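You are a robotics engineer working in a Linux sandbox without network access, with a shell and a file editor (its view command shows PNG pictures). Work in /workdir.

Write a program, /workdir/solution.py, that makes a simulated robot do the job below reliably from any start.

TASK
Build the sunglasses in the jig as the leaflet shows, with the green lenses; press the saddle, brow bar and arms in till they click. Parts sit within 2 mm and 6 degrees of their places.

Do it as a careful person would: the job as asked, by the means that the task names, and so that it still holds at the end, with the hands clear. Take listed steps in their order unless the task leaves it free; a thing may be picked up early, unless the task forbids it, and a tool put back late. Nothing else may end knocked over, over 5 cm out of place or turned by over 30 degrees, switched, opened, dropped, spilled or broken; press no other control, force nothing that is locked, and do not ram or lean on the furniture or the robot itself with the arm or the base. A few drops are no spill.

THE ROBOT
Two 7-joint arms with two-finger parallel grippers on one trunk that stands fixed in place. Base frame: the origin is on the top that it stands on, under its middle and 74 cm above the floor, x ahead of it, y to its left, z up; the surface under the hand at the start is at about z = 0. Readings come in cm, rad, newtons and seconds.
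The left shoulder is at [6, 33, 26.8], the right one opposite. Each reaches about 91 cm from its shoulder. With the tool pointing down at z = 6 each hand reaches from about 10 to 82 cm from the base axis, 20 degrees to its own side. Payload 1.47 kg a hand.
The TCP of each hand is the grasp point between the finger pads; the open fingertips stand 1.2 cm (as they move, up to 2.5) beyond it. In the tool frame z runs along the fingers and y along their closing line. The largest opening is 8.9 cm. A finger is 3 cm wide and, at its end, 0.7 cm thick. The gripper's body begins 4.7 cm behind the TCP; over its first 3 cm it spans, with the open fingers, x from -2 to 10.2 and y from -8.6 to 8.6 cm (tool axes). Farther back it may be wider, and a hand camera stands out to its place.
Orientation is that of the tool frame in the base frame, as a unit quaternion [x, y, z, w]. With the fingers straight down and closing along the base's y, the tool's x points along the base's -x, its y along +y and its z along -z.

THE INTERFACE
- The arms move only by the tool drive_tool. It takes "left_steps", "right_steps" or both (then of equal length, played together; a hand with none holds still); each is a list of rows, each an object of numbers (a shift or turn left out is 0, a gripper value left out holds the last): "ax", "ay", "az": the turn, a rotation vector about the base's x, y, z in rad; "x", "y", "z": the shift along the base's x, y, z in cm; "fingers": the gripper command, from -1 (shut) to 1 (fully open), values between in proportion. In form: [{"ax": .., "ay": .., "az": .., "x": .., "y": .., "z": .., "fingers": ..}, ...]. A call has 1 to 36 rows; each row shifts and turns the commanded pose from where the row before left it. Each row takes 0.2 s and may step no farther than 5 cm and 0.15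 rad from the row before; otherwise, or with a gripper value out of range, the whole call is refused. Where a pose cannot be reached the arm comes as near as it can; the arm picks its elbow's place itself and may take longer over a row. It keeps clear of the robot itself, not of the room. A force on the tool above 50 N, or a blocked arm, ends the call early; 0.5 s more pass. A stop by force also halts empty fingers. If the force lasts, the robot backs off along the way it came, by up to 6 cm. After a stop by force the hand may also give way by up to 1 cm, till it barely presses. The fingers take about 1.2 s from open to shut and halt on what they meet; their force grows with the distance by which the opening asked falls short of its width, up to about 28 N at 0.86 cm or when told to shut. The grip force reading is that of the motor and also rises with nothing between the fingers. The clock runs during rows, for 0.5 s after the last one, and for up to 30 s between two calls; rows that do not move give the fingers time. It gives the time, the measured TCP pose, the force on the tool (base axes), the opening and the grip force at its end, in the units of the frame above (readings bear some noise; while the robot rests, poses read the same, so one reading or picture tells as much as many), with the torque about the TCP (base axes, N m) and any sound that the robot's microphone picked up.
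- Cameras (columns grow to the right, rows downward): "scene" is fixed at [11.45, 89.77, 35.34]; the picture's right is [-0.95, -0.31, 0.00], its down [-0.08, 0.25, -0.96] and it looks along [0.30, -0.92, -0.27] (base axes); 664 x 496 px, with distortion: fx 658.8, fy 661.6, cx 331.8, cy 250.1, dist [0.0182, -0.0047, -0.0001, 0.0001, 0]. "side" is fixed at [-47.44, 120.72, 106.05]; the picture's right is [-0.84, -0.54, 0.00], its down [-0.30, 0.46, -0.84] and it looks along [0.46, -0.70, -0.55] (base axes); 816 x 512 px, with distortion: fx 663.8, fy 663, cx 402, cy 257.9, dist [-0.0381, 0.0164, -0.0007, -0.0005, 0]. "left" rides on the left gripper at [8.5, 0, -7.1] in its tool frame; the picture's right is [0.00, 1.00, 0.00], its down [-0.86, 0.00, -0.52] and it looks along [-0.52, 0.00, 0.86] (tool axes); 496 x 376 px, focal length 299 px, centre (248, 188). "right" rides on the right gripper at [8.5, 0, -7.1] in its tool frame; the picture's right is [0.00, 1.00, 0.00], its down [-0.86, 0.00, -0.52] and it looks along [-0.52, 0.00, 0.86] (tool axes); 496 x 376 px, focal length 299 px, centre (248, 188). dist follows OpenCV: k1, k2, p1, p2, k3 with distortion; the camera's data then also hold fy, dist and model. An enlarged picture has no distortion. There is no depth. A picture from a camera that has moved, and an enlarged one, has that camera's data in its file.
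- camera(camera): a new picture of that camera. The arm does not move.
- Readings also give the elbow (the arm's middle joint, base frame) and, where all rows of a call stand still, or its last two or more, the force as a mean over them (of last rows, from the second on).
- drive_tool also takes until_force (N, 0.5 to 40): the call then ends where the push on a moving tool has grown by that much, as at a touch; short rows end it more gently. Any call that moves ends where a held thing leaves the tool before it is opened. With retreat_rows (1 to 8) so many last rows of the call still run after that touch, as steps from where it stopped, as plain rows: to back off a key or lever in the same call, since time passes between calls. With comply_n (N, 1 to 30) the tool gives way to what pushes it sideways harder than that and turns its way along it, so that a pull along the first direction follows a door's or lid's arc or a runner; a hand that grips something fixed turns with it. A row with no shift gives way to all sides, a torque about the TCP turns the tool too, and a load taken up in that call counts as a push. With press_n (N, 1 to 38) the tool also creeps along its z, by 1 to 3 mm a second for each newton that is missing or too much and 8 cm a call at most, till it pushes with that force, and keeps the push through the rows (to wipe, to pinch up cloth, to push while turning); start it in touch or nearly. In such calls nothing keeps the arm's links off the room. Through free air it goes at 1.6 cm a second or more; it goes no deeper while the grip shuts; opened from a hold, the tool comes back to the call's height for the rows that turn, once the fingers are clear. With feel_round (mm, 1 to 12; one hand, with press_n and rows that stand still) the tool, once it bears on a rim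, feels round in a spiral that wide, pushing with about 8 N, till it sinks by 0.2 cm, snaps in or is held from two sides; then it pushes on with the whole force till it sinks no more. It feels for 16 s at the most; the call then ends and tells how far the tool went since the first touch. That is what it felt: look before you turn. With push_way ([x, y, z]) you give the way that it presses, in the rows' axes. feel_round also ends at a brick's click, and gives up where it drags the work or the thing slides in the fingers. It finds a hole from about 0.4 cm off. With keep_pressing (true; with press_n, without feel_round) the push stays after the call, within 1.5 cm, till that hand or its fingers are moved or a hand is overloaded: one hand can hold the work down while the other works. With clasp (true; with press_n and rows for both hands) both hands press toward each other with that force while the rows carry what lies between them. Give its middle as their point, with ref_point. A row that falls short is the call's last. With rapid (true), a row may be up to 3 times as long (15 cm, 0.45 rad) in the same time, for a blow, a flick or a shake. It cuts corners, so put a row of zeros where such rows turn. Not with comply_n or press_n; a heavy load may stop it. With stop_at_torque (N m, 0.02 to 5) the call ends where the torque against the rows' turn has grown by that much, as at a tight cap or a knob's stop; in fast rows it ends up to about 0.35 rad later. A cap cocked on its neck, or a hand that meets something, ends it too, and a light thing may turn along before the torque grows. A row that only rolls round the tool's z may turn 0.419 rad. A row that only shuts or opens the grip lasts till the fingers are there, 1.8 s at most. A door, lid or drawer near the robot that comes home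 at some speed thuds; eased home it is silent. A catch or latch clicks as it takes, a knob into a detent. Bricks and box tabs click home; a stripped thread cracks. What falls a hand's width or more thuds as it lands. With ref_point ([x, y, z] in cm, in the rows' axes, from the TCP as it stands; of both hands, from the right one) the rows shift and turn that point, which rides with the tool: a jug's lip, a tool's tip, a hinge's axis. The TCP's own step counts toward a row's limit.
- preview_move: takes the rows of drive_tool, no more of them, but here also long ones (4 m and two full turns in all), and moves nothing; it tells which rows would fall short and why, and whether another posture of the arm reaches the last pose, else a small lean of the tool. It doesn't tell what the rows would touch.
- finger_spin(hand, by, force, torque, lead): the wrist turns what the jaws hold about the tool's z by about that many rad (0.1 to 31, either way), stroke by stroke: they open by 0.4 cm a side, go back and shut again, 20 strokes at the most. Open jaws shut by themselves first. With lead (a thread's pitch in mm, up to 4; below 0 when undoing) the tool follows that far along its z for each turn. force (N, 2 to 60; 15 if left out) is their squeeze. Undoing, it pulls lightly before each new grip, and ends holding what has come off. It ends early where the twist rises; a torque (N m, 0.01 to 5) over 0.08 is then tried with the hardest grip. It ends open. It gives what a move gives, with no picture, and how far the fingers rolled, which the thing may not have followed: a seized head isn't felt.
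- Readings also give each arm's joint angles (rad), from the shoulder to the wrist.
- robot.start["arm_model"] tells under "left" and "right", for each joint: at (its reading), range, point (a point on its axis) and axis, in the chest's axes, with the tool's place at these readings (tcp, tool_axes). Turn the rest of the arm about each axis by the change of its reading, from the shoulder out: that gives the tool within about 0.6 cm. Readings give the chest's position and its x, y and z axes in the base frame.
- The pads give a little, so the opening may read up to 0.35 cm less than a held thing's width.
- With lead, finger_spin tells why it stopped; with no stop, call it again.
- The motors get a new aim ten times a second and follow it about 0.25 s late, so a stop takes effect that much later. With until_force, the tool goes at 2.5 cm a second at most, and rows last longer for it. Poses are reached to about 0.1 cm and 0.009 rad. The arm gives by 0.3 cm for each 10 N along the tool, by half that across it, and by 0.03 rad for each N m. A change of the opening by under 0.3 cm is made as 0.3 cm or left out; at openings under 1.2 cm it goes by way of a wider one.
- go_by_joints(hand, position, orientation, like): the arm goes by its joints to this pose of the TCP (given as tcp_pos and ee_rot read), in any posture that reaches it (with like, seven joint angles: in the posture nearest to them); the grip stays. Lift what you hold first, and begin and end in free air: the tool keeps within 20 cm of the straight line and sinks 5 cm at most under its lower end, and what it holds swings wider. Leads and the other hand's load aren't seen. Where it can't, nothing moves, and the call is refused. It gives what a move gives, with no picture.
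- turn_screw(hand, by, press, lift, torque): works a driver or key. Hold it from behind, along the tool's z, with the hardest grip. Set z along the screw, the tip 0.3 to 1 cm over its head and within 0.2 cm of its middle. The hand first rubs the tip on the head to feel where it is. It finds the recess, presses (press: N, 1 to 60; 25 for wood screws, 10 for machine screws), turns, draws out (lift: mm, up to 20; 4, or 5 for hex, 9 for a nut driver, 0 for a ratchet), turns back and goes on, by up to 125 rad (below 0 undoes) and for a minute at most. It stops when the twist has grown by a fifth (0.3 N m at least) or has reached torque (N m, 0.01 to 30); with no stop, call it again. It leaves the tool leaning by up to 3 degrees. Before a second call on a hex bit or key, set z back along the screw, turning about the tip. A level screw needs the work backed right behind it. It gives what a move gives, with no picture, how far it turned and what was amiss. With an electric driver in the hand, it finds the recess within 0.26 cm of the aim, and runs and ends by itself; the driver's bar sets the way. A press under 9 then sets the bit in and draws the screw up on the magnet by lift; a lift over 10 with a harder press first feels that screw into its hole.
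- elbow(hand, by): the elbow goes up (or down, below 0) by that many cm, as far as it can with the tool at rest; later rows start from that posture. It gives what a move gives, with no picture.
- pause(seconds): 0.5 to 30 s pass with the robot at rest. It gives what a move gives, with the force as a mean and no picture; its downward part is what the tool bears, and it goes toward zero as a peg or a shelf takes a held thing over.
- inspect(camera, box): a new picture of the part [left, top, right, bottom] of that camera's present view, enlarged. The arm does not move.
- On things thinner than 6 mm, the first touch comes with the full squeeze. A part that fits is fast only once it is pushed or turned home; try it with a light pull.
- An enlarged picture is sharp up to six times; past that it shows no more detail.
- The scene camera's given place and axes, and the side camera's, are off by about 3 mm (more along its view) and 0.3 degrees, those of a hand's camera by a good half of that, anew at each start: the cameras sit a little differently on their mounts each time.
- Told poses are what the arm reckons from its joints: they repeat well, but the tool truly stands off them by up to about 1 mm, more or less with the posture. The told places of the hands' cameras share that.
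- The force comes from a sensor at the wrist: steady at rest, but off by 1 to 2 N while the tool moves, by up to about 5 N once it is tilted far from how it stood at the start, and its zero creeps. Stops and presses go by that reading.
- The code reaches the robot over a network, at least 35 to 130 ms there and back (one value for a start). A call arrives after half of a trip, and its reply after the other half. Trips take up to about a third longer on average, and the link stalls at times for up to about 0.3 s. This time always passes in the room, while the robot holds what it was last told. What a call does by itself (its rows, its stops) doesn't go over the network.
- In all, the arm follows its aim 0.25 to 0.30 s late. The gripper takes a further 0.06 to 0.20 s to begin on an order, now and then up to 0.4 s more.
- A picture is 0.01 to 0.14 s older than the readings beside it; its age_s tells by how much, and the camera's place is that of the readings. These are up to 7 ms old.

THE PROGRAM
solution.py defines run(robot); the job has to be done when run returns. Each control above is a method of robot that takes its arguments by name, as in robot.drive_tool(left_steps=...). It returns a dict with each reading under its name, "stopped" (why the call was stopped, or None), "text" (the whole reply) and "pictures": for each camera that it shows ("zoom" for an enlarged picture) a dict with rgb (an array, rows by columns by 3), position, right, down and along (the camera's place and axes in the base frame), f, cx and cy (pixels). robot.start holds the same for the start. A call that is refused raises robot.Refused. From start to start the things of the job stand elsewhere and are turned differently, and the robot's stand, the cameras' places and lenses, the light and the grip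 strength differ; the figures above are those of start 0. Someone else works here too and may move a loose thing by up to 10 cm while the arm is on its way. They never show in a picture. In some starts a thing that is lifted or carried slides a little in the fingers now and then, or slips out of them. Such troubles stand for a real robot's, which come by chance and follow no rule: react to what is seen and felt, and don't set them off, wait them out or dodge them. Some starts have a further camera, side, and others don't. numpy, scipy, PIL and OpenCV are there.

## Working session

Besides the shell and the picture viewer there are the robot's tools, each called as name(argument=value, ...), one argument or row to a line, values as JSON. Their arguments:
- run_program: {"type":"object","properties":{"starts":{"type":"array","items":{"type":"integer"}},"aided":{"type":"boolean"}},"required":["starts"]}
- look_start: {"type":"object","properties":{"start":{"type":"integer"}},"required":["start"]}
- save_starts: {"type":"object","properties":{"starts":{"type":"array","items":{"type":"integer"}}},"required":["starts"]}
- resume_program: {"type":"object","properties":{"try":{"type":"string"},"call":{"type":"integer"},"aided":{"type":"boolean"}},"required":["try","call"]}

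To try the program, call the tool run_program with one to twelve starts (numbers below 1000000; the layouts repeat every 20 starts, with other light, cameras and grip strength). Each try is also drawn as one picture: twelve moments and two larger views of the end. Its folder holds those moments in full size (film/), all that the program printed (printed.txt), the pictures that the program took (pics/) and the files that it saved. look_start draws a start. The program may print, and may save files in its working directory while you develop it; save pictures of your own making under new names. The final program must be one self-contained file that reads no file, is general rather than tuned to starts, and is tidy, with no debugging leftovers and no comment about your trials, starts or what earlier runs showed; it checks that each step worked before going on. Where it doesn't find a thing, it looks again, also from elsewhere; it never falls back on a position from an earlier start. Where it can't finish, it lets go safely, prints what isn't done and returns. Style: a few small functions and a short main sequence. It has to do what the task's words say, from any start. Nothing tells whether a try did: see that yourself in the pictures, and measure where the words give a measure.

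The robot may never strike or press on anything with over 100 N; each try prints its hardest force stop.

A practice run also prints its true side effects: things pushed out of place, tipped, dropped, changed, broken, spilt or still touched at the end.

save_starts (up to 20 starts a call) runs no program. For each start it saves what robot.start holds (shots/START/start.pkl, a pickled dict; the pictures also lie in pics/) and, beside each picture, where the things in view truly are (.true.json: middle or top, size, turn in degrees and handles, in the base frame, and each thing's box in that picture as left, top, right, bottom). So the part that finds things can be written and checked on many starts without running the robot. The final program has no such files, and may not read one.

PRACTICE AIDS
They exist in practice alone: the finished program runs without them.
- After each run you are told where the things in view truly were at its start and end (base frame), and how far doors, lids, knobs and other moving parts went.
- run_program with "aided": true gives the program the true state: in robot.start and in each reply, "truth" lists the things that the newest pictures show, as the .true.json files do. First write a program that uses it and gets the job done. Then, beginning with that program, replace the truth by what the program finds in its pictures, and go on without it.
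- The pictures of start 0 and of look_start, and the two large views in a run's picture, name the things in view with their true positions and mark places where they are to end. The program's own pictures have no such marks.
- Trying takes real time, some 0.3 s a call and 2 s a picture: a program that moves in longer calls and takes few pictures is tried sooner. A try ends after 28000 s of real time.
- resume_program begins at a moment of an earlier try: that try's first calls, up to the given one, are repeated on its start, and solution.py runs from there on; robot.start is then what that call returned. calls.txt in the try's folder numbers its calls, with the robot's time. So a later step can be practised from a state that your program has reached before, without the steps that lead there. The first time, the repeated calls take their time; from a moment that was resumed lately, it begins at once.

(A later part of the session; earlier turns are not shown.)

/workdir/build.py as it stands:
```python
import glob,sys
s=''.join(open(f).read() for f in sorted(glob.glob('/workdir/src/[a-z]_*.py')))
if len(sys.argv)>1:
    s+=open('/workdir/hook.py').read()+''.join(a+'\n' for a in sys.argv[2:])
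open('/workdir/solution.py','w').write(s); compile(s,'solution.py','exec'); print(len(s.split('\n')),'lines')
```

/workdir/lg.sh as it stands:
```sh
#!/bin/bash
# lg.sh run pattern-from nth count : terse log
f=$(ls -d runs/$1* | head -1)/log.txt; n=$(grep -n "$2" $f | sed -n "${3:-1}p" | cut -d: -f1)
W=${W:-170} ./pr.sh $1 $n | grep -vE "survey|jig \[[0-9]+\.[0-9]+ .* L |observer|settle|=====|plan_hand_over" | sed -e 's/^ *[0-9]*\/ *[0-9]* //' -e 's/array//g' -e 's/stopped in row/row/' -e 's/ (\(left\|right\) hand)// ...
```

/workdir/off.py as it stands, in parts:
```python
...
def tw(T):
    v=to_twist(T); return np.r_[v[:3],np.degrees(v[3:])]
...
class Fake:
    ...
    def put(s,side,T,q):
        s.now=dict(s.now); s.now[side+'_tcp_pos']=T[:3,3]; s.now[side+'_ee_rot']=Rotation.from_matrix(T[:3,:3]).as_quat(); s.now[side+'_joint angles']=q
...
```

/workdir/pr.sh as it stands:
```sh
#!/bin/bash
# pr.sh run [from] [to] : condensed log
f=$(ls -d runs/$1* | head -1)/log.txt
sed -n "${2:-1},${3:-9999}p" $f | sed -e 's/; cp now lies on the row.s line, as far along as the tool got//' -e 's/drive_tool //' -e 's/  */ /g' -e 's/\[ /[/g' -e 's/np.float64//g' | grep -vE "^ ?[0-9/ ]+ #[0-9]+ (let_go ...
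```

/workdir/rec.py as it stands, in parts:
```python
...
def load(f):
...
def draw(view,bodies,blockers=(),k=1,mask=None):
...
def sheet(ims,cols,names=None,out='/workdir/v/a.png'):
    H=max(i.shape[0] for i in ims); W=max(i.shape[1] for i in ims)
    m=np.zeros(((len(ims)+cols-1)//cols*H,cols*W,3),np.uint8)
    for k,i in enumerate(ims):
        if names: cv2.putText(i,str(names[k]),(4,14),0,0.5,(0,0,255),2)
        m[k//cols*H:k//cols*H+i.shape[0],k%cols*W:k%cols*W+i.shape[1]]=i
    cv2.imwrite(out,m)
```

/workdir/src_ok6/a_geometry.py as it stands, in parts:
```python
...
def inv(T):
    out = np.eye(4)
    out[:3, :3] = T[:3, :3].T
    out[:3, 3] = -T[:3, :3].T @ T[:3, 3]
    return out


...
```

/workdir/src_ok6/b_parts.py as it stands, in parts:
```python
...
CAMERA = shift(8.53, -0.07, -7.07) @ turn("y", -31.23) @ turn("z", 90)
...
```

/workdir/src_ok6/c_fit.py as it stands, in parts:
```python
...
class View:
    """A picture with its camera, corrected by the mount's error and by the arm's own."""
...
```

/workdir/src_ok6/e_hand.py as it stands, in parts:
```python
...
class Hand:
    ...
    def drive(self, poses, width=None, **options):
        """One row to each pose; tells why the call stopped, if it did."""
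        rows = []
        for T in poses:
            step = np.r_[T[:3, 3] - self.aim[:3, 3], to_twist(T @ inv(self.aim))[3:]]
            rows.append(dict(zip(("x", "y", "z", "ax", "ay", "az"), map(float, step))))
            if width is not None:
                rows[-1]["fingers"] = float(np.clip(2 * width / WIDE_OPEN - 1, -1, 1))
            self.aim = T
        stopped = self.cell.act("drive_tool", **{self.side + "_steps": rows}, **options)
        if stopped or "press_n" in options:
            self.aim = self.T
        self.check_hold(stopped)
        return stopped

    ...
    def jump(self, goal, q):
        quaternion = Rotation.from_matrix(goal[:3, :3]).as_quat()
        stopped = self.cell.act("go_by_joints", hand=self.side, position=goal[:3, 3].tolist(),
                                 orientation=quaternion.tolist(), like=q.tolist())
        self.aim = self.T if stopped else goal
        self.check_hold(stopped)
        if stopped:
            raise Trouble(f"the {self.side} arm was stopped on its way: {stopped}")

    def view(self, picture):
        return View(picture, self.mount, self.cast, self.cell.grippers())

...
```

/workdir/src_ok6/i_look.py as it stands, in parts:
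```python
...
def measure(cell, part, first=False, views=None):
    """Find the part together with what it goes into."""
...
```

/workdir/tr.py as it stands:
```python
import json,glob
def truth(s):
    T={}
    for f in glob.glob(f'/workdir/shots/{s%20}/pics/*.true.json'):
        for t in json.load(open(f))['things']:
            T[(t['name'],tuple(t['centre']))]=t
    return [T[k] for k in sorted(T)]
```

run_program(
  starts=[400,401,402,403,404,405,406,407,408,409],
)

```text
start 400: the program ran to its end; ended at 467 s after 358 calls; force stops 0; side effects: none; picture: runs/066_start400/film.png
truly, at the start (base frame, cm): frame front middle [29.3, 35.3, 3.1], turned -106.0 degrees; green lens middle [24.2, -20.3, 3.4], turned -88.0 degrees; green lens middle [35.8, -20.0, 3.4], turned -88.0 degrees; nose saddle middle [39.6, 21.0, 1.5], turned -125.0 degrees; brow bar middle [36.5, 33.2, 2.9], turned -106.0 degrees; temple arm middle [33.2, -30.3, 3.2], turned -88.0 degrees; temple arm middle [33.4, -36.5, 3.2], turned -88.0 degrees; yellow lens middle [41.6, -19.9, 3.4], turned -88.0 degrees; yellow lens middle [30.0, -20.2, 3.4], turned -88.0 degrees; frame jig middle [35.9, 0.5, 2.9], turned -90.0 degrees; right sunglasses parts board middle [33.3, -28.3, 2.1], turned -88.0 degrees; left sunglasses parts board middle [36.0, 33.4, 2.1], turned -106.0 degrees; sunglasses leaflet middle [62.9, 0.5, 13.3], turned -90.0 degrees
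truly, at the end (base frame, cm): frame front middle [30.5, 0.5, 3.7], turned -90.0 degrees; green lens middle [30.0, 4.0, 4.1], turned 90.0 degrees; green lens middle [30.0, -2.9, 4.1], turned -90.0 degrees; nose saddle middle [30.2, 0.5, 4.2], turned -90.0 degrees; brow bar middle [29.9, 0.5, 5.9], turned -90.0 degrees; temple arm middle [37.2, 7.5, 5.2], turned -89.0 degrees; temple arm middle [37.2, -6.3, 5.2], turned -90.0 degrees; yellow lens middle [30.0, -20.2, 3.4], turned -88.0 degrees; yellow lens middle [41.6, -19.8, 3.4], turned -88.0 degrees; right sunglasses parts board middle [33.2, -28.2, 2.1], turned -88.0 degrees; left sunglasses parts board middle [36.0, 33.4, 2.1], turned -106.0 degrees

start 401: the program ran to its end; ended at 533 s after 420 calls; force stops 0; side effects: none; picture: runs/066_start401/film.png
truly, at the start (base frame, cm): frame front middle [31.7, 36.1, 3.1], turned -54.0 degrees; green lens middle [24.4, -18.5, 3.4], turned -97.0 degrees; green lens middle [35.9, -19.8, 3.4], turned -97.0 degrees; nose saddle middle [43.5, 34.8, 1.5], turned -19.0 degrees; brow bar middle [37.7, 26.4, 2.9], turned -100.0 degrees; temple arm middle [31.8, -29.6, 3.2], turned -97.0 degrees; temple arm middle [31.1, -35.7, 3.2], turned -97.0 degrees; yellow lens middle [30.1, -19.1, 3.4], turned -97.0 degrees; yellow lens middle [41.6, -20.5, 3.4], turned -97.0 degrees; left sunglasses parts board middle [37.2, 26.5, 2.1], turned -100.0 degrees; right sunglasses parts board middle [32.2, -27.6, 2.1], turned -97.0 degrees; sunglasses leaflet middle [63.0, 11.0, 13.3], turned -89.0 degrees; frame jig middle [35.9, 0.5, 2.9], turned -90.0 degrees
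truly, at the end (base frame, cm): frame front middle [30.5, 0.5, 3.7], turned -90.0 degrees; green lens middle [30.0, 4.0, 4.1], turned 90.0 degrees; green lens middle [30.0, -2.9, 4.1], turned -90.0 degrees; nose saddle middle [30.2, 0.5, 4.2], turned -91.0 degrees; brow bar middle [29.9, 0.5, 5.9], turned -90.0 degrees; temple arm middle [37.2, 7.4, 5.2], turned -90.0 degrees; temple arm middle [37.2, -6.3, 5.2], turned -90.0 degrees; yellow lens middle [30.0, -19.1, 3.4], turned -96.0 degrees; yellow lens middle [41.6, -20.4, 3.4], turned -97.0 degrees; right sunglasses parts board middle [32.1, -27.6, 2.1], turned -96.0 degrees; left sunglasses parts board middle [37.1, 26.5, 2.1], turned -100.0 degrees

start 402: the program ran to its end; ended at 554 s after 401 calls; force stops 0; side effects: none; picture: runs/066_start402/film.png
truly, at the start (base frame, cm): frame front middle [25.7, 29.4, 3.1], turned 88.0 degrees; green lens middle [21.9, -17.4, 3.4], turned -87.0 degrees; green lens middle [33.5, -16.7, 3.4], turned -87.0 degrees; nose saddle middle [40.6, 32.9, 1.5], turned -128.0 degrees; brow bar middle [31.9, 28.4, 2.9], turned -101.0 degrees; temple arm middle [31.2, -27.0, 3.2], turned -87.0 degrees; temple arm middle [31.5, -33.2, 3.2], turned -87.0 degrees; yellow lens middle [39.3, -16.3, 3.4], turned -87.0 degrees; yellow lens middle [27.7, -17.0, 3.4], turned -87.0 degrees; right sunglasses parts board middle [31.2, -25.0, 2.1], turned -87.0 degrees; sunglasses leaflet middle [58.0, 1.6, 13.3], turned -89.0 degrees; frame jig middle [30.9, 0.5, 2.9], turned -90.0 degrees; left sunglasses parts board middle [31.4, 28.5, 2.1], turned -101.0 degrees
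truly, at the end (base frame, cm): frame front middle [25.4, 0.5, 3.7], turned -90.0 degrees; green lens middle [24.9, 3.9, 4.1], turned 90.0 degrees; green lens middle [24.9, -2.9, 4.1], turned -90.0 degrees; nose saddle middle [25.1, 0.5, 4.2], turned -90.0 degrees; brow bar middle [24.9, 0.5, 5.9], turned -90.0 degrees; temple arm middle [32.1, 7.4, 5.2], turned -90.0 degrees; temple arm middle [32.1, -6.5, 5.2], turned -91.0 degrees; yellow lens middle [27.6, -17.0, 3.4], turned -86.0 degrees; yellow lens middle [39.1, -16.3, 3.4], turned -86.0 degrees; right sunglasses parts board middle [31.1, -25.0, 2.1], turned -86.0 degrees; left sunglasses parts board middle [31.4, 28.5, 2.1], turned -101.0 degrees
Trouble: the temple arm slipped out of the fingers

start 403: the program ran to its end; ended at 487 s after 357 calls; force stops 0; side effects: none; picture: runs/066_start403/film.png
truly, at the start (base frame, cm): frame front middle [39.7, 24.9, 1.9], turned -172.0 degrees; green lens middle [26.6, -8.3, 3.4], turned -86.0 degrees; green lens middle [38.2, -7.4, 3.4], turned -86.0 degrees; nose saddle middle [31.3, 37.2, 1.5], turned -5.0 degrees; brow bar middle [37.0, 38.5, 2.9], turned -83.0 degrees; temple arm middle [36.1, -17.8, 3.2], turned -86.0 degrees; temple arm middle [36.6, -23.9, 3.2], turned -86.0 degrees; yellow lens middle [44.0, -6.9, 3.4], turned -86.0 degrees; yellow lens middle [32.4, -7.8, 3.4], turned -86.0 degrees; left sunglasses parts board middle [36.5, 38.5, 2.1], turned -83.0 degrees; right sunglasses parts board middle [36.1, -15.7, 2.1], turned -86.0 degrees; sunglasses leaflet middle [62.7, 9.7, 13.3], turned -88.0 degrees; frame jig middle [35.9, 10.5, 2.9], turned -90.0 degrees
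truly, at the end (base frame, cm): frame front middle [30.4, 10.5, 3.7], turned -90.0 degrees; green lens middle [29.9, 14.0, 4.1], turned 91.0 degrees; green lens middle [30.0, 7.1, 4.1], turned -90.0 degrees; nose saddle middle [30.2, 10.5, 4.2], turned -90.0 degrees; brow bar middle [29.9, 10.5, 5.9], turned -90.0 degrees; temple arm middle [37.2, 17.4, 5.2], turned -90.0 degrees; temple arm middle [37.2, 3.7, 5.2], turned -90.0 degrees; yellow lens middle [32.3, -7.8, 3.4], turned -85.0 degrees; right sunglasses parts board middle [35.9, -15.7, 2.1], turned -85.0 degrees; yellow lens middle [43.8, -6.8, 3.4], turned -85.0 degrees; left sunglasses parts board middle [36.5, 38.5, 2.1], turned -83.0 degrees; frame jig middle [35.9, 10.5, 2.9], turned -90.0 degrees

start 404: the program ran to its end; ended at 548 s after 395 calls; force stops 0; side effects: none; picture: runs/066_start404/film.png
truly, at the start (base frame, cm): frame front middle [26.5, 28.4, 3.1], turned -93.0 degrees; green lens middle [18.8, -22.6, 3.4], turned -90.0 degrees; green lens middle [30.4, -22.6, 3.4], turned -90.0 degrees; nose saddle middle [37.9, 29.8, 1.5], turned 9.0 degrees; brow bar middle [33.9, 28.0, 2.9], turned -93.0 degrees; temple arm middle [27.6, -32.8, 3.2], turned -90.0 degrees; temple arm middle [27.6, -39.0, 3.2], turned -90.0 degrees; sunglasses leaflet middle [56.7, -9.3, 13.3], turned -89.0 degrees; yellow lens middle [36.2, -22.6, 3.4], turned -90.0 degrees; yellow lens middle [24.6, -22.6, 3.4], turned -90.0 degrees; frame jig middle [30.9, -4.5, 2.9], turned -90.0 degrees; right sunglasses parts board middle [27.7, -30.8, 2.1], turned -90.0 degrees; left sunglasses parts board middle [33.4, 28.0, 2.1], turned -93.0 degrees
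truly, at the end (base frame, cm): frame front middle [25.5, -4.5, 3.7], turned -90.0 degrees; green lens middle [25.0, -1.1, 4.1], turned 90.0 degrees; green lens middle [25.0, -8.0, 4.1], turned -90.0 degrees; nose saddle middle [25.2, -4.5, 4.2], turned -90.0 degrees; brow bar middle [24.9, -4.5, 5.9], turned -90.0 degrees; temple arm middle [32.2, 2.3, 5.2], turned -90.0 degrees; temple arm middle [32.2, -11.4, 5.2], turned -90.0 degrees; yellow lens middle [24.3, -22.4, 3.4], turned -89.0 degrees; yellow lens middle [36.0, -22.3, 3.4], turned -89.0 degrees; left sunglasses parts board middle [33.4, 28.0, 2.1], turned -93.0 degrees; right sunglasses parts board middle [27.4, -30.6, 2.1], turned -89.0 degrees; frame jig middle [30.9, -4.5, 2.9], turned -90.0 degrees; sunglasses leaflet middle [56.7, -9.3, 13.3], turned -89.0 degrees

start 405: the program ran to its end; ended at 498 s after 381 calls; force stops 0; side effects: none; picture: runs/066_start405/film.png
truly, at the start (base frame, cm): frame front middle [23.9, 34.7, 3.1], turned -97.0 degrees; green lens middle [19.0, -17.0, 3.4], turned -86.0 degrees; green lens middle [30.5, -16.2, 3.4], turned -86.0 degrees; nose saddle middle [39.0, 37.9, 1.5], turned 59.0 degrees; brow bar middle [31.3, 33.9, 2.9], turned -97.0 degrees; temple arm middle [28.3, -26.6, 3.2], turned -86.0 degrees; temple arm middle [28.7, -32.7, 3.2], turned -86.0 degrees; sunglasses leaflet middle [57.7, 8.3, 13.3], turned -90.0 degrees; left sunglasses parts board middle [30.8, 33.9, 2.1], turned -97.0 degrees; yellow lens middle [36.3, -15.8, 3.4], turned -86.0 degrees; frame jig middle [30.9, 5.5, 2.9], turned -90.0 degrees; yellow lens middle [24.7, -16.6, 3.4], turned -86.0 degrees; right sunglasses parts board middle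 [28.3, -24.6, 2.1], turned -86.0 degrees
truly, at the end (base frame, cm): frame front middle [25.4, 5.5, 3.7], turned -90.0 degrees; green lens middle [24.9, 9.0, 4.1], turned 90.0 degrees; green lens middle [24.9, 2.1, 4.1], turned -90.0 degrees; nose saddle middle [25.2, 5.5, 4.2], turned -90.0 degrees; brow bar middle [24.9, 5.5, 5.9], turned -90.0 degrees; temple arm middle [32.1, 12.4, 5.2], turned -90.0 degrees; temple arm middle [32.2, -1.3, 5.2], turned -90.0 degrees; yellow lens middle [24.7, -16.6, 3.4], turned -86.0 degrees; yellow lens middle [36.2, -15.8, 3.4], turned -86.0 degrees; left sunglasses parts board middle [30.8, 33.9, 2.1], turned -97.0 degrees; right sunglasses parts board middle [28.3, -24.6, 2.1], turned -86.0 degrees; frame jig middle [30.9, 5.5, 2.9], turned -90.0 degrees

start 406: the program ran to its end; ended at 826 s after 527 calls; force stops 0; side effects: none; picture: runs/066_start406/film.png
truly, at the start (base frame, cm): frame front middle [30.9, 39.1, 3.1], turned -87.0 degrees; green lens middle [26.2, -6.6, 3.4], turned -103.0 degrees; green lens middle [37.6, -9.1, 3.4], turned -103.0 degrees; nose saddle middle [49.1, 33.5, 1.5], turned 99.0 degrees; brow bar middle [38.4, 39.5, 2.9], turned -87.0 degrees; temple arm middle [32.5, -18.4, 3.2], turned -103.0 degrees; temple arm middle [31.2, -24.5, 3.2], turned -103.0 degrees; yellow lens middle [43.2, -10.4, 3.4], turned -103.0 degrees; left sunglasses parts board middle [37.9, 39.5, 2.1], turned -87.0 degrees; yellow lens middle [31.9, -7.8, 3.4], turned -103.0 degrees; frame jig middle [35.9, 10.5, 2.9], turned -90.0 degrees; sunglasses leaflet middle [62.9, 15.1, 13.3], turned -91.0 degrees; right sunglasses parts board middle [33.1, -16.5, 2.1], turned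 -103.0 degrees
truly, at the end (base frame, cm): frame front middle [30.5, 10.5, 3.7], turned -90.0 degrees; green lens middle [30.0, 13.9, 4.1], turned 90.0 degrees; green lens middle [29.9, 7.1, 4.1], turned -90.0 degrees; nose saddle middle [30.2, 10.5, 4.2], turned -89.0 degrees; brow bar middle [29.9, 10.5, 5.9], turned -90.0 degrees; temple arm middle [37.2, 17.4, 5.2], turned -90.0 degrees; temple arm middle [37.2, 3.7, 5.2], turned -89.0 degrees; yellow lens middle [31.8, -7.8, 3.4], turned -102.0 degrees; right sunglasses parts board middle [33.0, -16.4, 2.1], turned -102.0 degrees; yellow lens middle [43.1, -10.3, 3.4], turned -102.0 degrees; left sunglasses parts board middle [37.6, 39.4, 2.1], turned -87.0 degrees; frame jig middle [35.9, 10.5, 2.9], turned -90.0 degrees
Trouble: the nose saddle could not be gripped in a way that suits its seat
Trouble: the nose saddle slipped out of the fingers
Trouble: the nose saddle slipped out of the fingers
Trouble: the nose saddle could not be gripped in a way that suits its seat
Trouble: the nose saddle slipped out of the fingers
Trouble: the nose saddle slipped out of the fingers

start 407: the program ran to its end; ended at 840 s after 589 calls; force stops 2, the hardest at 56 N; side effects: none; picture: runs/066_start407/film.png
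truly, at the start (base frame, cm): frame front middle [24.4, 26.6, 3.1], turned -91.0 degrees; green lens middle [21.6, -23.5, 3.4], turned -89.0 degrees; green lens middle [33.2, -23.2, 3.4], turned -89.0 degrees; nose saddle middle [40.8, 18.9, 1.5], turned -178.0 degrees; brow bar middle [31.9, 26.4, 2.9], turned -91.0 degrees; temple arm middle [30.5, -33.4, 3.2], turned -89.0 degrees; temple arm middle [30.7, -39.6, 3.2], turned -89.0 degrees; yellow lens middle [39.0, -23.1, 3.4], turned -89.0 degrees; yellow lens middle [27.4, -23.3, 3.4], turned -89.0 degrees; sunglasses leaflet middle [56.6, -0.9, 13.3], turned -88.0 degrees; right sunglasses parts board middle [30.6, -31.4, 2.1], turned -89.0 degrees; frame jig middle [30.9, -4.5, 2.9], turned -90.0 degrees; left sunglasses parts board middle [31.4, 26.4, 2.1], turned -91.0 degrees
truly, at the end (base frame, cm): frame front middle [25.5, -4.5, 3.7], turned -90.0 degrees; green lens middle [24.9, -7.9, 4.1], turned -90.0 degrees; green lens middle [24.9, -1.1, 4.1], turned 90.0 degrees; nose saddle middle [25.2, -4.5, 4.2], turned -91.0 degrees; brow bar middle [24.9, -4.5, 5.9], turned -90.0 degrees; temple arm middle [32.2, 2.3, 5.2], turned -90.0 degrees; temple arm middle [32.2, -11.3, 5.2], turned -90.0 degrees; yellow lens middle [27.3, -23.3, 3.4], turned -89.0 degrees; yellow lens middle [38.9, -23.0, 3.4], turned -89.0 degrees; left sunglasses parts board middle [31.3, 26.5, 2.1], turned -90.0 degrees; right sunglasses parts board middle [30.5, -31.4, 2.1], turned -89.0 degrees; frame jig middle [30.9, -4.5, 2.9], turned -90.0 degrees
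Trouble: row 1 steps farther than a row can; nothing moved
Trouble: the green lens slipped out of the fingers
Trouble: the green lens slipped out of the fingers
Trouble: there is no room to grip the green lens
Trouble: the green lens slipped out of the fingers
Trouble: there is no room to grip the green lens
Trouble: the green lens slipped out of the fingers
Trouble: there is no room to grip the green lens
Trouble: the green lens slipped out of the fingers
Trouble: there is no room to grip the green lens
Trouble: the fingers missed the green lens

start 408: the program ran to its end; ended at 497 s after 378 calls; force stops 0; side effects: none; picture: runs/066_start408/film.png
truly, at the start (base frame, cm): frame front middle [32.9, 33.1, 3.1], turned 107.0 degrees; green lens middle [22.9, -20.6, 3.4], turned -91.0 degrees; green lens middle [34.5, -20.9, 3.4], turned -91.0 degrees; nose saddle middle [49.0, 36.6, 1.5], turned -37.0 degrees; brow bar middle [38.2, 30.6, 2.9], turned -89.0 degrees; temple arm middle [31.3, -31.0, 3.2], turned -91.0 degrees; temple arm middle [31.2, -37.2, 3.2], turned -91.0 degrees; yellow lens middle [40.3, -21.1, 3.4], turned -91.0 degrees; yellow lens middle [28.7, -20.8, 3.4], turned -91.0 degrees; right sunglasses parts board middle [31.5, -29.0, 2.1], turned -91.0 degrees; left sunglasses parts board middle [37.7, 30.6, 2.1], turned -89.0 degrees; frame jig middle [35.9, 0.5, 2.9], turned -90.0 degrees; sunglasses leaflet middle [62.9, 0.5, 13.3], turned -90.0 degrees
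truly, at the end (base frame, cm): frame front middle [30.4, 0.5, 3.7], turned -90.0 degrees; green lens middle [29.9, 4.0, 4.1], turned 90.0 degrees; green lens middle [29.9, -2.9, 4.1], turned -90.0 degrees; nose saddle middle [30.2, 0.6, 4.2], turned -87.0 degrees; brow bar middle [29.9, 0.5, 5.9], turned -90.0 degrees; temple arm middle [37.1, 7.4, 5.2], turned -90.0 degrees; temple arm middle [37.2, -6.3, 5.2], turned -90.0 degrees; yellow lens middle [28.5, -20.7, 3.4], turned -91.0 degrees; yellow lens middle [40.1, -21.0, 3.4], turned -91.0 degrees; right sunglasses parts board middle [31.3, -29.0, 2.1], turned -91.0 degrees; left sunglasses parts board middle [37.4, 30.6, 2.1], turned -88.0 degrees

start 409: the program ran to its end; ended at 458 s after 353 calls; force stops 0; side effects: none; picture: runs/066_start409/film.png
truly, at the start (base frame, cm): frame front middle [24.3, 29.0, 3.1], turned -93.0 degrees; green lens middle [20.0, -16.5, 3.4], turned -92.0 degrees; green lens middle [31.6, -17.0, 3.4], turned -92.0 degrees; nose saddle middle [40.3, 35.1, 1.5], turned 106.0 degrees; brow bar middle [31.7, 28.6, 2.9], turned -93.0 degrees; temple arm middle [28.3, -27.0, 3.2], turned -92.0 degrees; temple arm middle [28.1, -33.2, 3.2], turned -92.0 degrees; left sunglasses parts board middle [31.2, 28.7, 2.1], turned -93.0 degrees; yellow lens middle [37.4, -17.2, 3.4], turned -92.0 degrees; sunglasses leaflet middle [58.5, 2.1, 13.3], turned -90.0 degrees; yellow lens middle [25.8, -16.7, 3.4], turned -92.0 degrees; frame jig middle [30.9, 0.5, 2.9], turned -90.0 degrees; right sunglasses parts board middle [28.5, -25.0, 2.1], turned -92.0 degrees
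truly, at the end (base frame, cm): frame front middle [25.5, 0.5, 3.7], turned -90.0 degrees; green lens middle [25.0, 4.0, 4.1], turned 90.0 degrees; green lens middle [25.0, -2.9, 4.1], turned -90.0 degrees; nose saddle middle [25.2, 0.5, 4.2], turned -90.0 degrees; brow bar middle [24.9, 0.5, 5.9], turned -90.0 degrees; temple arm middle [32.2, 7.4, 5.2], turned -90.0 degrees; temple arm middle [32.2, -6.3, 5.2], turned -90.0 degrees; yellow lens middle [25.5, -16.9, 3.4], turned -91.0 degrees; yellow lens middle [37.1, -17.2, 3.4], turned -91.0 degrees; right sunglasses parts board middle [28.4, -25.2, 2.1], turned -91.0 degrees; left sunglasses parts board middle [31.2, 28.7, 2.1], turned -93.0 degrees
```

```bash
cd /workdir && ls runs/066_start407 runs/066_start407/film; ls runs/066_start407/pics | wc -l; sed -n 60,175p runs/066_start407/calls.txt | awk '{printf "%s|", $0} END {print ""}' | sed 's/drive_tool/d/g; s/go_by_joints/J/g; s/inspect/i/g; s/ s / /g'; grep -v -E "^[0-9]+ [0-9.]+ s [a-z_]+$" runs/066_start407/calls.txt | head
```

```text
runs/066_start407:
calls.txt
film
film.png
pics
printed.txt
solution.py

runs/066_start407/film:
00_0s.png
01_41s.png
02_68s.png
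03_104s.png
04_150s.png
05_191s.png
06_273s.png
07_346s.png
08_486s.png
09_667s.png
10_741s.png
11_840s.png
322
60 95.1 i|61 98.0 d|62 99.0 d|63 99.1 i|64 99.1 i|65 101.2 d|66 102.0 d|67 102.8 d|68 103.6 d|69 104.4 d|70 105.8 d|71 106.5 d|72 107.3 d|73 108.1 d|74 108.9 d|75 109.0 i|76 109.0 i|77 111.5 d|78 112.5 d|79 113.5 d|80 113.6 i|81 113.7 i|82 118.3 J|83 119.9 d|84 121.5 J|85 121.6 i|86 123.5 J|87 123.5 i|88 126.0 d|89 127.6 J|90 129.2 d|91 129.2 i|92 131.3 d|93 132.7 d|94 134.2 d|95 135.6 d|96 137.1 J|97 138.3 J|98 142.2 J|99 144.1 J|100 146.0 J|101 146.0 i|102 146.1 i|103 147.4 d|104 148.4 d|105 148.5 i|106 148.5 i|107 149.8 d|108 153.2 d|109 153.2 i|110 153.3 i|111 154.7 d|112 155.7 d|113 156.7 d|114 156.7 i|115 156.8 i|116 160.3 J|117 162.9 J|118 164.9 J|119 165.0 i|120 166.9 J|121 166.9 i|122 168.1 d|123 171.7 J|124 173.4 d|125 173.4 i|126 175.4 d|127 176.8 d|128 178.4 d|129 179.8 d|130 181.9 J|131 184.1 J|132 186.8 J|133 190.1 J|134 190.2 i|135 190.2 i|136 191.5 d|137 192.5 d|138 192.5 i|139 192.6 i|140 197.3 d|141 197.3 i|142 197.4 i|143 200.2 d|144 200.3 i|145 200.3 i|146 206.3 d|147 208.7 J|148 210.6 J|149 212.8 J|150 213.9 J|151 214.9 d|152 218.1 J|153 220.5 J|154 222.2 J|155 224.2 d|156 224.2 camera|157 224.3 camera|158 231.1 J|159 231.2 camera|160 233.0 J|161 233.0 i|162 234.7 J|163 234.8 i|164 238.5 d|165 241.2 J|166 244.3 d|167 244.3 i|168 245.7 d|169 246.5 d|170 247.3 d|171 248.1 d|172 248.9 d|173 249.7 d|174 251.1 d|175 252.5 d|
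```

View /workdir/runs/066_start407/film.png

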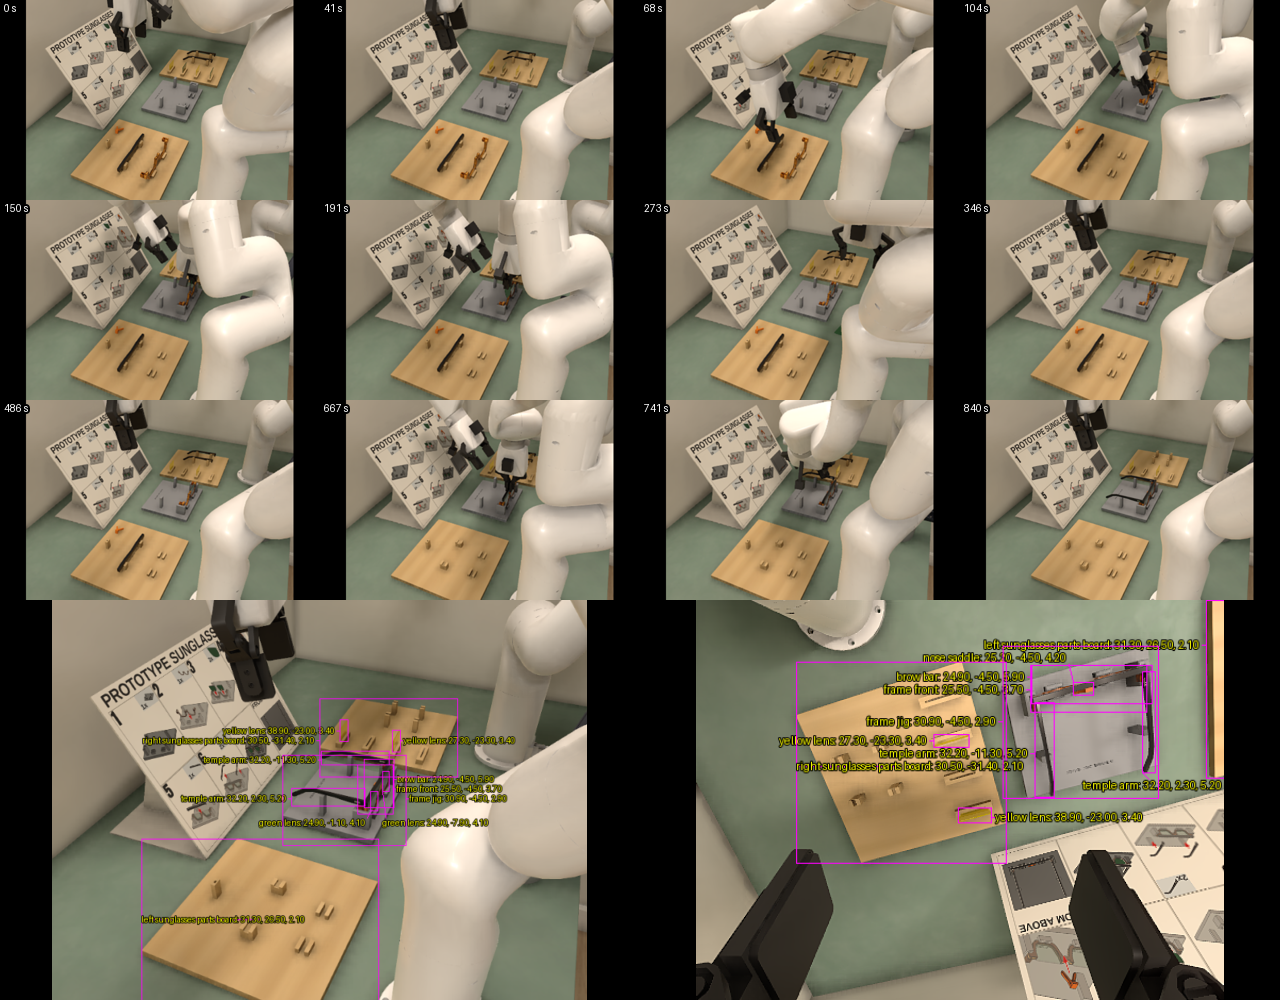

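```bash
cd /workdir && ls runs/066_start407/pics | grep png | sed -n 30,62p | tr '\n' ' '; cat mont.py | head -20
```

```text
092_zoom.png 097_zoom.png 098_zoom.png 103_zoom.png 105_zoom.png 110_zoom.png 122_zoom.png 123_zoom.png 126_zoom.png 127_zoom.png 131_zoom.png 132_zoom.png 136_zoom.png 137_zoom.png 142_zoom.png 144_zoom.png 149_zoom.png 159_zoom.png 160_zoom.png 164_zoom.png 165_zoom.png 167_zoom.png 168_zoom.png 170_zoom.png 171_zoom.png 185_left.png 186_right.png 189_right.png 191_zoom.png 193_zoom.png 198_zoom.png 216_left.png 217_right.png import sys,cv2,numpy as np
def mont(out,cols,files,scale=1,flip=False):
    ims=[]
    for f in files:
        im=cv2.imread(f)
        if flip: im=im[::-1,::-1].copy()
        im=cv2.resize(im,None,fx=scale,fy=scale,interpolation=cv2.INTER_CUBIC if scale>1 else cv2.INTER_AREA)
        cv2.putText(im,f.split('/')[-1][:-4],(4,16),0,0.55,(0,0,255),2); ims.append(im)
    H=max(i.shape[0] for i in ims); W=max(i.shape[1] for i in ims)
    rows=(len(ims)+cols-1)//cols
    m=np.zeros((rows*H,cols*W,3),np.uint8)
    for k,i in enumerate(ims): m[k//cols*H:k//cols*H+i.shape[0],k%cols*W:k%cols*W+i.shape[1]]=i
    cv2.imwrite(out,m)
if __name__=='__main__':
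    mont('/workdir/v/a.png',int(sys.argv[1]),sys.argv[4:],float(sys.argv[2]),sys.argv[3]=='f')
```

```bash
cd /workdir && P=runs/066_start407/pics; python mont.py 4 0.7 f $(for n in 142 144 149 159 160 164 165 167 168 170 171 191; do echo $P/${n}_zoom.png; done)
```

```text
(no output)
```

View /workdir/v/a.png

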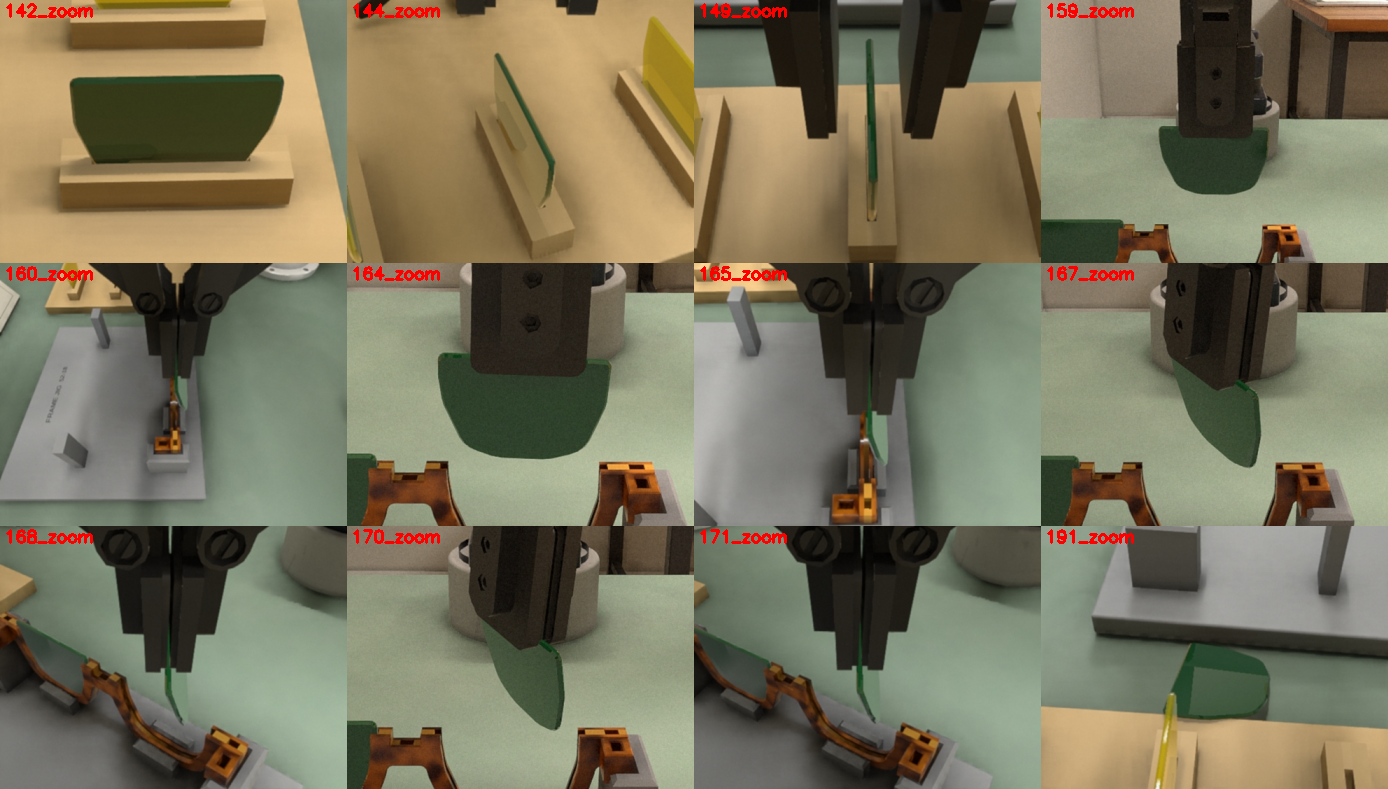

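```bash
cd /workdir && python build.py dev "TRIES=20"
```

```text
2062 lines
```

run_program(
  starts=[407,406],
)

```text
start 407: the program ran to its end; ended at 527 s after 399 calls; force stops 0; side effects: none; picture: runs/067_start407/film.png
truly, at the start (base frame, cm): frame front middle [24.4, 26.6, 3.1], turned -91.0 degrees; green lens middle [21.6, -23.5, 3.4], turned -89.0 degrees; green lens middle [33.2, -23.2, 3.4], turned -89.0 degrees; nose saddle middle [40.8, 18.9, 1.5], turned -178.0 degrees; brow bar middle [31.9, 26.4, 2.9], turned -91.0 degrees; temple arm middle [30.5, -33.4, 3.2], turned -89.0 degrees; temple arm middle [30.7, -39.6, 3.2], turned -89.0 degrees; yellow lens middle [39.0, -23.1, 3.4], turned -89.0 degrees; yellow lens middle [27.4, -23.3, 3.4], turned -89.0 degrees; sunglasses leaflet middle [56.6, -0.9, 13.3], turned -88.0 degrees; right sunglasses parts board middle [30.6, -31.4, 2.1], turned -89.0 degrees; frame jig middle [30.9, -4.5, 2.9], turned -90.0 degrees; left sunglasses parts board middle [31.4, 26.4, 2.1], turned -91.0 degrees
truly, at the end (base frame, cm): frame front middle [25.5, -4.5, 3.7], turned -90.0 degrees; green lens middle [25.0, -8.0, 4.1], turned -90.0 degrees; green lens middle [25.0, -1.1, 4.1], turned 90.0 degrees; nose saddle middle [25.2, -4.5, 4.2], turned -90.0 degrees; brow bar middle [24.9, -4.5, 5.9], turned -90.0 degrees; temple arm middle [32.2, 2.4, 5.2], turned -89.0 degrees; temple arm middle [32.2, -11.4, 5.2], turned -90.0 degrees; yellow lens middle [27.2, -23.2, 3.4], turned -88.0 degrees; yellow lens middle [38.8, -22.9, 3.4], turned -88.0 degrees; left sunglasses parts board middle [31.4, 26.5, 2.1], turned -91.0 degrees; right sunglasses parts board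 middle [30.4, -31.3, 2.1], turned -88.0 degrees; frame jig middle [30.9, -4.5, 2.9], turned -90.0 degrees
Trouble: the nose saddle slipped out of the fingers
END [1, 1, 1, 1, 1, 1, 1] 399 calls 4 clicks

start 406: the program ran to its end; ended at 567 s after 393 calls; force stops 0; side effects: none; picture: runs/067_start406/film.png
truly, at the start (base frame, cm): frame front middle [30.9, 39.1, 3.1], turned -87.0 degrees; green lens middle [26.2, -6.6, 3.4], turned -103.0 degrees; green lens middle [37.6, -9.1, 3.4], turned -103.0 degrees; nose saddle middle [49.1, 33.5, 1.5], turned 99.0 degrees; brow bar middle [38.4, 39.5, 2.9], turned -87.0 degrees; temple arm middle [32.5, -18.4, 3.2], turned -103.0 degrees; temple arm middle [31.2, -24.5, 3.2], turned -103.0 degrees; yellow lens middle [43.2, -10.4, 3.4], turned -103.0 degrees; left sunglasses parts board middle [37.9, 39.5, 2.1], turned -87.0 degrees; yellow lens middle [31.9, -7.8, 3.4], turned -103.0 degrees; frame jig middle [35.9, 10.5, 2.9], turned -90.0 degrees; sunglasses leaflet middle [62.9, 15.1, 13.3], turned -91.0 degrees; right sunglasses parts board middle [33.1, -16.5, 2.1], turned -103.0 degrees
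truly, at the end (base frame, cm): frame front middle [30.4, 10.5, 3.7], turned -90.0 degrees; green lens middle [29.9, 13.9, 4.1], turned 90.0 degrees; green lens middle [29.9, 7.0, 4.1], turned -90.0 degrees; nose saddle middle [30.2, 10.5, 4.2], turned -89.0 degrees; brow bar middle [29.9, 10.5, 5.9], turned -90.0 degrees; temple arm middle [37.2, 17.3, 5.2], turned -90.0 degrees; temple arm middle [37.2, 3.6, 5.2], turned -90.0 degrees; yellow lens middle [31.8, -7.8, 3.4], turned -102.0 degrees; right sunglasses parts board middle [33.0, -16.4, 2.1], turned -102.0 degrees; yellow lens middle [43.2, -10.3, 3.4], turned -102.0 degrees; left sunglasses parts board middle [37.6, 39.4, 2.1], turned -87.0 degrees; frame jig middle [35.9, 10.5, 2.9], turned -90.0 degrees
Trouble: the nose saddle could not be gripped in a way that suits its seat
END [1, 1, 1, 1, 1, 1, 1] 393 calls 4 clicks
```

```bash
cd /workdir && W=250 ./lg.sh 067_start407 "===== green lens" 2 22; cat runs/066_start407/pics/164_zoom.json | head -c 900; ls runs/067_start407/r0[12]*.pkl
```

```text
#121 seen d017_lens [0.76] (([32.94, -23.2 , 3.38]), 'low 1.49', ([0.04, -0.08, -0.01, -1.25, 0.03, -0.35]))
#121 right grasp 1 w0.22 open 1.62 tilt 1 
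#125 coverage 0.79 d018_ready
#127 width 0.19
#135 meas d019_lens [0.68] moved [-0.1 0.01 0.07 0.06 -0.29 -0.09] vs seat [-0.17 -0.03 6.17 0.16 -0.22 -0.33] jig [0.03 0.01 -0.01 -0.19] 0.35/16 0.67/326 | 0.62/147 0.55/143
#139 meas d020_lens [0.69] moved [-0.03 -0.02 0. 0.03 0.45 -0.02] vs seat [-0.03 0.02 3.71 0.05 0.65 0.36] jig [-0.01 -0.01 -0.02 -0.01] 0.49/12 0.74/146 | 0.61/145 0.71/129
#141 >> uf3 row 13: FORCE [24.86 -0.89 6.83] [0. 0.3 0.2]
#143 meas d021_lens [0.83] moved [-0.03 0.03 -0.06 -0.03 -0.05 0.04] vs seat [0.03 -0. 0.09 0.01 -0.08 0.16] jig [0.03 -0.02 0.02 0.01] 0.51/40 0.57/108 | 0.66/205 0.63/58
#148 meas d022_lens [0.81] moved [0. 0. -0.11 0.45 -0.21 -0.41] vs seat [0.03 0. -0.02 0.49 -0.33 -0.33] jig [-0.01 0. 0. -0.05] 0.56/34 0.66/93 | 0.73/141 0.69/194
#156 seen d023_saddle [0.83] (([40.88, 18.93, 1.52]), 'low 1.21', ([-0.06, 0.01, 0.07, 0.06, 0.08, 0.69]))
#156 left grasp 1 w1.02 open 2.42 tilt 18 
#160 coverage 1.00 d024_ready
#162 width 1.01
#165 >> go_by_joints {} heard: thud | stopped: the held thing left the tool; cp is now the measured one [39.1 11.3 16.74] [0.1 -1.4 0.8]
#165 !! the nose saddle slipped out of the fingers
#171 blobs b025 [[30, 11]]
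#175 seen d026_saddle [0.0, 0.8] (([29.55, 11.69, 0.31]), 'low -0.00', '')
#175 left grasp 5 w1.02 open 1.72 tilt 42 
#179 coverage 1.00 d027_ready
#181 width 1.01
#187 meas d028_saddle [0.63] moved [-0.01 -0.06 -0.01 -5.33 -0.02 0.35] vs seat [-0.04 0.62 5.4 -5.2 0.07 0.25] jig [0.05 0.01 -0.05 0.03] 0.47/49 0.70/121 | 0.70/312 0.59/151
#191 meas d029_saddle [0.68] moved [0.01 -0.04 -0. -0.02 0.11 0.07] vs seat [-0. 0.75 0.98 0.06 0.32 0.12] jig [0.04 0.01 0.05 -0.02] 0.42/34 0.60/69 | 0.75/43 0.58/141
{"position": [45.55, -1.09, 17.65], "right": [-0.002, -1.0, -0.0019], "down": [-0.3251, -0.0011, 0.9457], "along": [-0.9457, 0.0025, -0.3251], "f": 1131.2, "cx": 238.5, "cy": 307.3, "age_s": 0.045}runs/067_start407/r010.pkl
runs/067_start407/r011.pkl
runs/067_start407/r013.pkl
runs/067_start407/r014.pkl
runs/067_start407/r015.pkl
runs/067_start407/r016.pkl
runs/067_start407/r017.pkl
runs/067_start407/r019.pkl
runs/067_start407/r020.pkl
runs/067_start407/r021.pkl
runs/067_start407/r022.pkl
runs/067_start407/r023.pkl
runs/067_start407/r026.pkl
runs/067_start407/r028.pkl
runs/067_start407/r029.pkl
```

```bash
cd /workdir && cat > t_407.py <<'E'
from rec import *
import off, json
c,p,V,d=load('runs/067_start407/r019.pkl')
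def pic(n):
    j=json.load(open('runs/066_start407/pics/%03d_zoom.json'%n)); j['rgb']=cv2.imread('runs/066_start407/pics/%03d_zoom.png'%n)[...,::-1].copy(); return j
bf=off.best_fit
def b2(*a):
    r=bf(*a); print('   best_fit %.2f'%r[0], r[1] is not None and tw(inv(p.T)@r[1])); return r
off.best_fit=b2
ims=[]
for ns,first in ((159,160),True),((164,165),False),((167,168),False),((170,171),False):
    P=[pic(n) for n in ns]
    for h,q in zip(c.hands,P):
        told=View(q,h.mount,0,[]).told; c.robot.put(h.side,told@inv(CAMERA),h.joints)
    c.now=c.robot.now
    V=[h.view(q) for h,q in zip(c.hands,P)]
    try: off.measure(c,p,first,V)
    except Trouble as e: print(e)
    print(ns,'vs seat',tw(inv(p.goal)@p.T), 'tool',tw(c.hands[1].T))
    ims+=[draw(v,[p,c.front],[c.jig],0.8) for v in V]
sheet(ims,4)
E
python t_407.py
```

```text
   best_fit 0.51 [-0.01  0.05 -1.01  0.13 -1.73 -0.11]
(159, 160) vs seat [-0.02 -0.01  5.21  0.16 -2.02 -0.15] tool [  24.85   -1.04   12.89 -127.28 -127.25   -0.27]
   best_fit 0.44 [-0.01  0.01 -0.01  0.28  1.02 -0.1 ]
   best_fit 0.65 [ 0.01  0.75 -0.42 11.42  0.79  0.47]
(164, 165) vs seat [-0.07  0.78  3.29 11.56  1.21  0.72] tool [ 24.84  -0.88  11.35 125.8  126.68  -1.75]
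   best_fit 0.43 [ 0.05  0.08 -0.22  0.03 -3.52 -1.62]
   best_fit 0.35 [-0.19  0.21 -0.4   1.51  0.63 -1.2 ]
(167, 168) vs seat [  0.46   1.11   3.4   10.77  -2.73 -56.57] tool [ 24.71  -0.78  11.52 167.73  54.25  -8.73]
   best_fit 0.46 [ 0.01  0.04 -0.1   0.11 -0.54 -0.15]
   best_fit 0.31 [   0.01    0.19   -0.29    0.63    4.94 -179.66]
(170, 171) vs seat [  0.68   1.17   3.49  10.39  -3.22 -61.22] tool [ 24.58  -0.63  11.59 169.34  47.87  -8.81]
```

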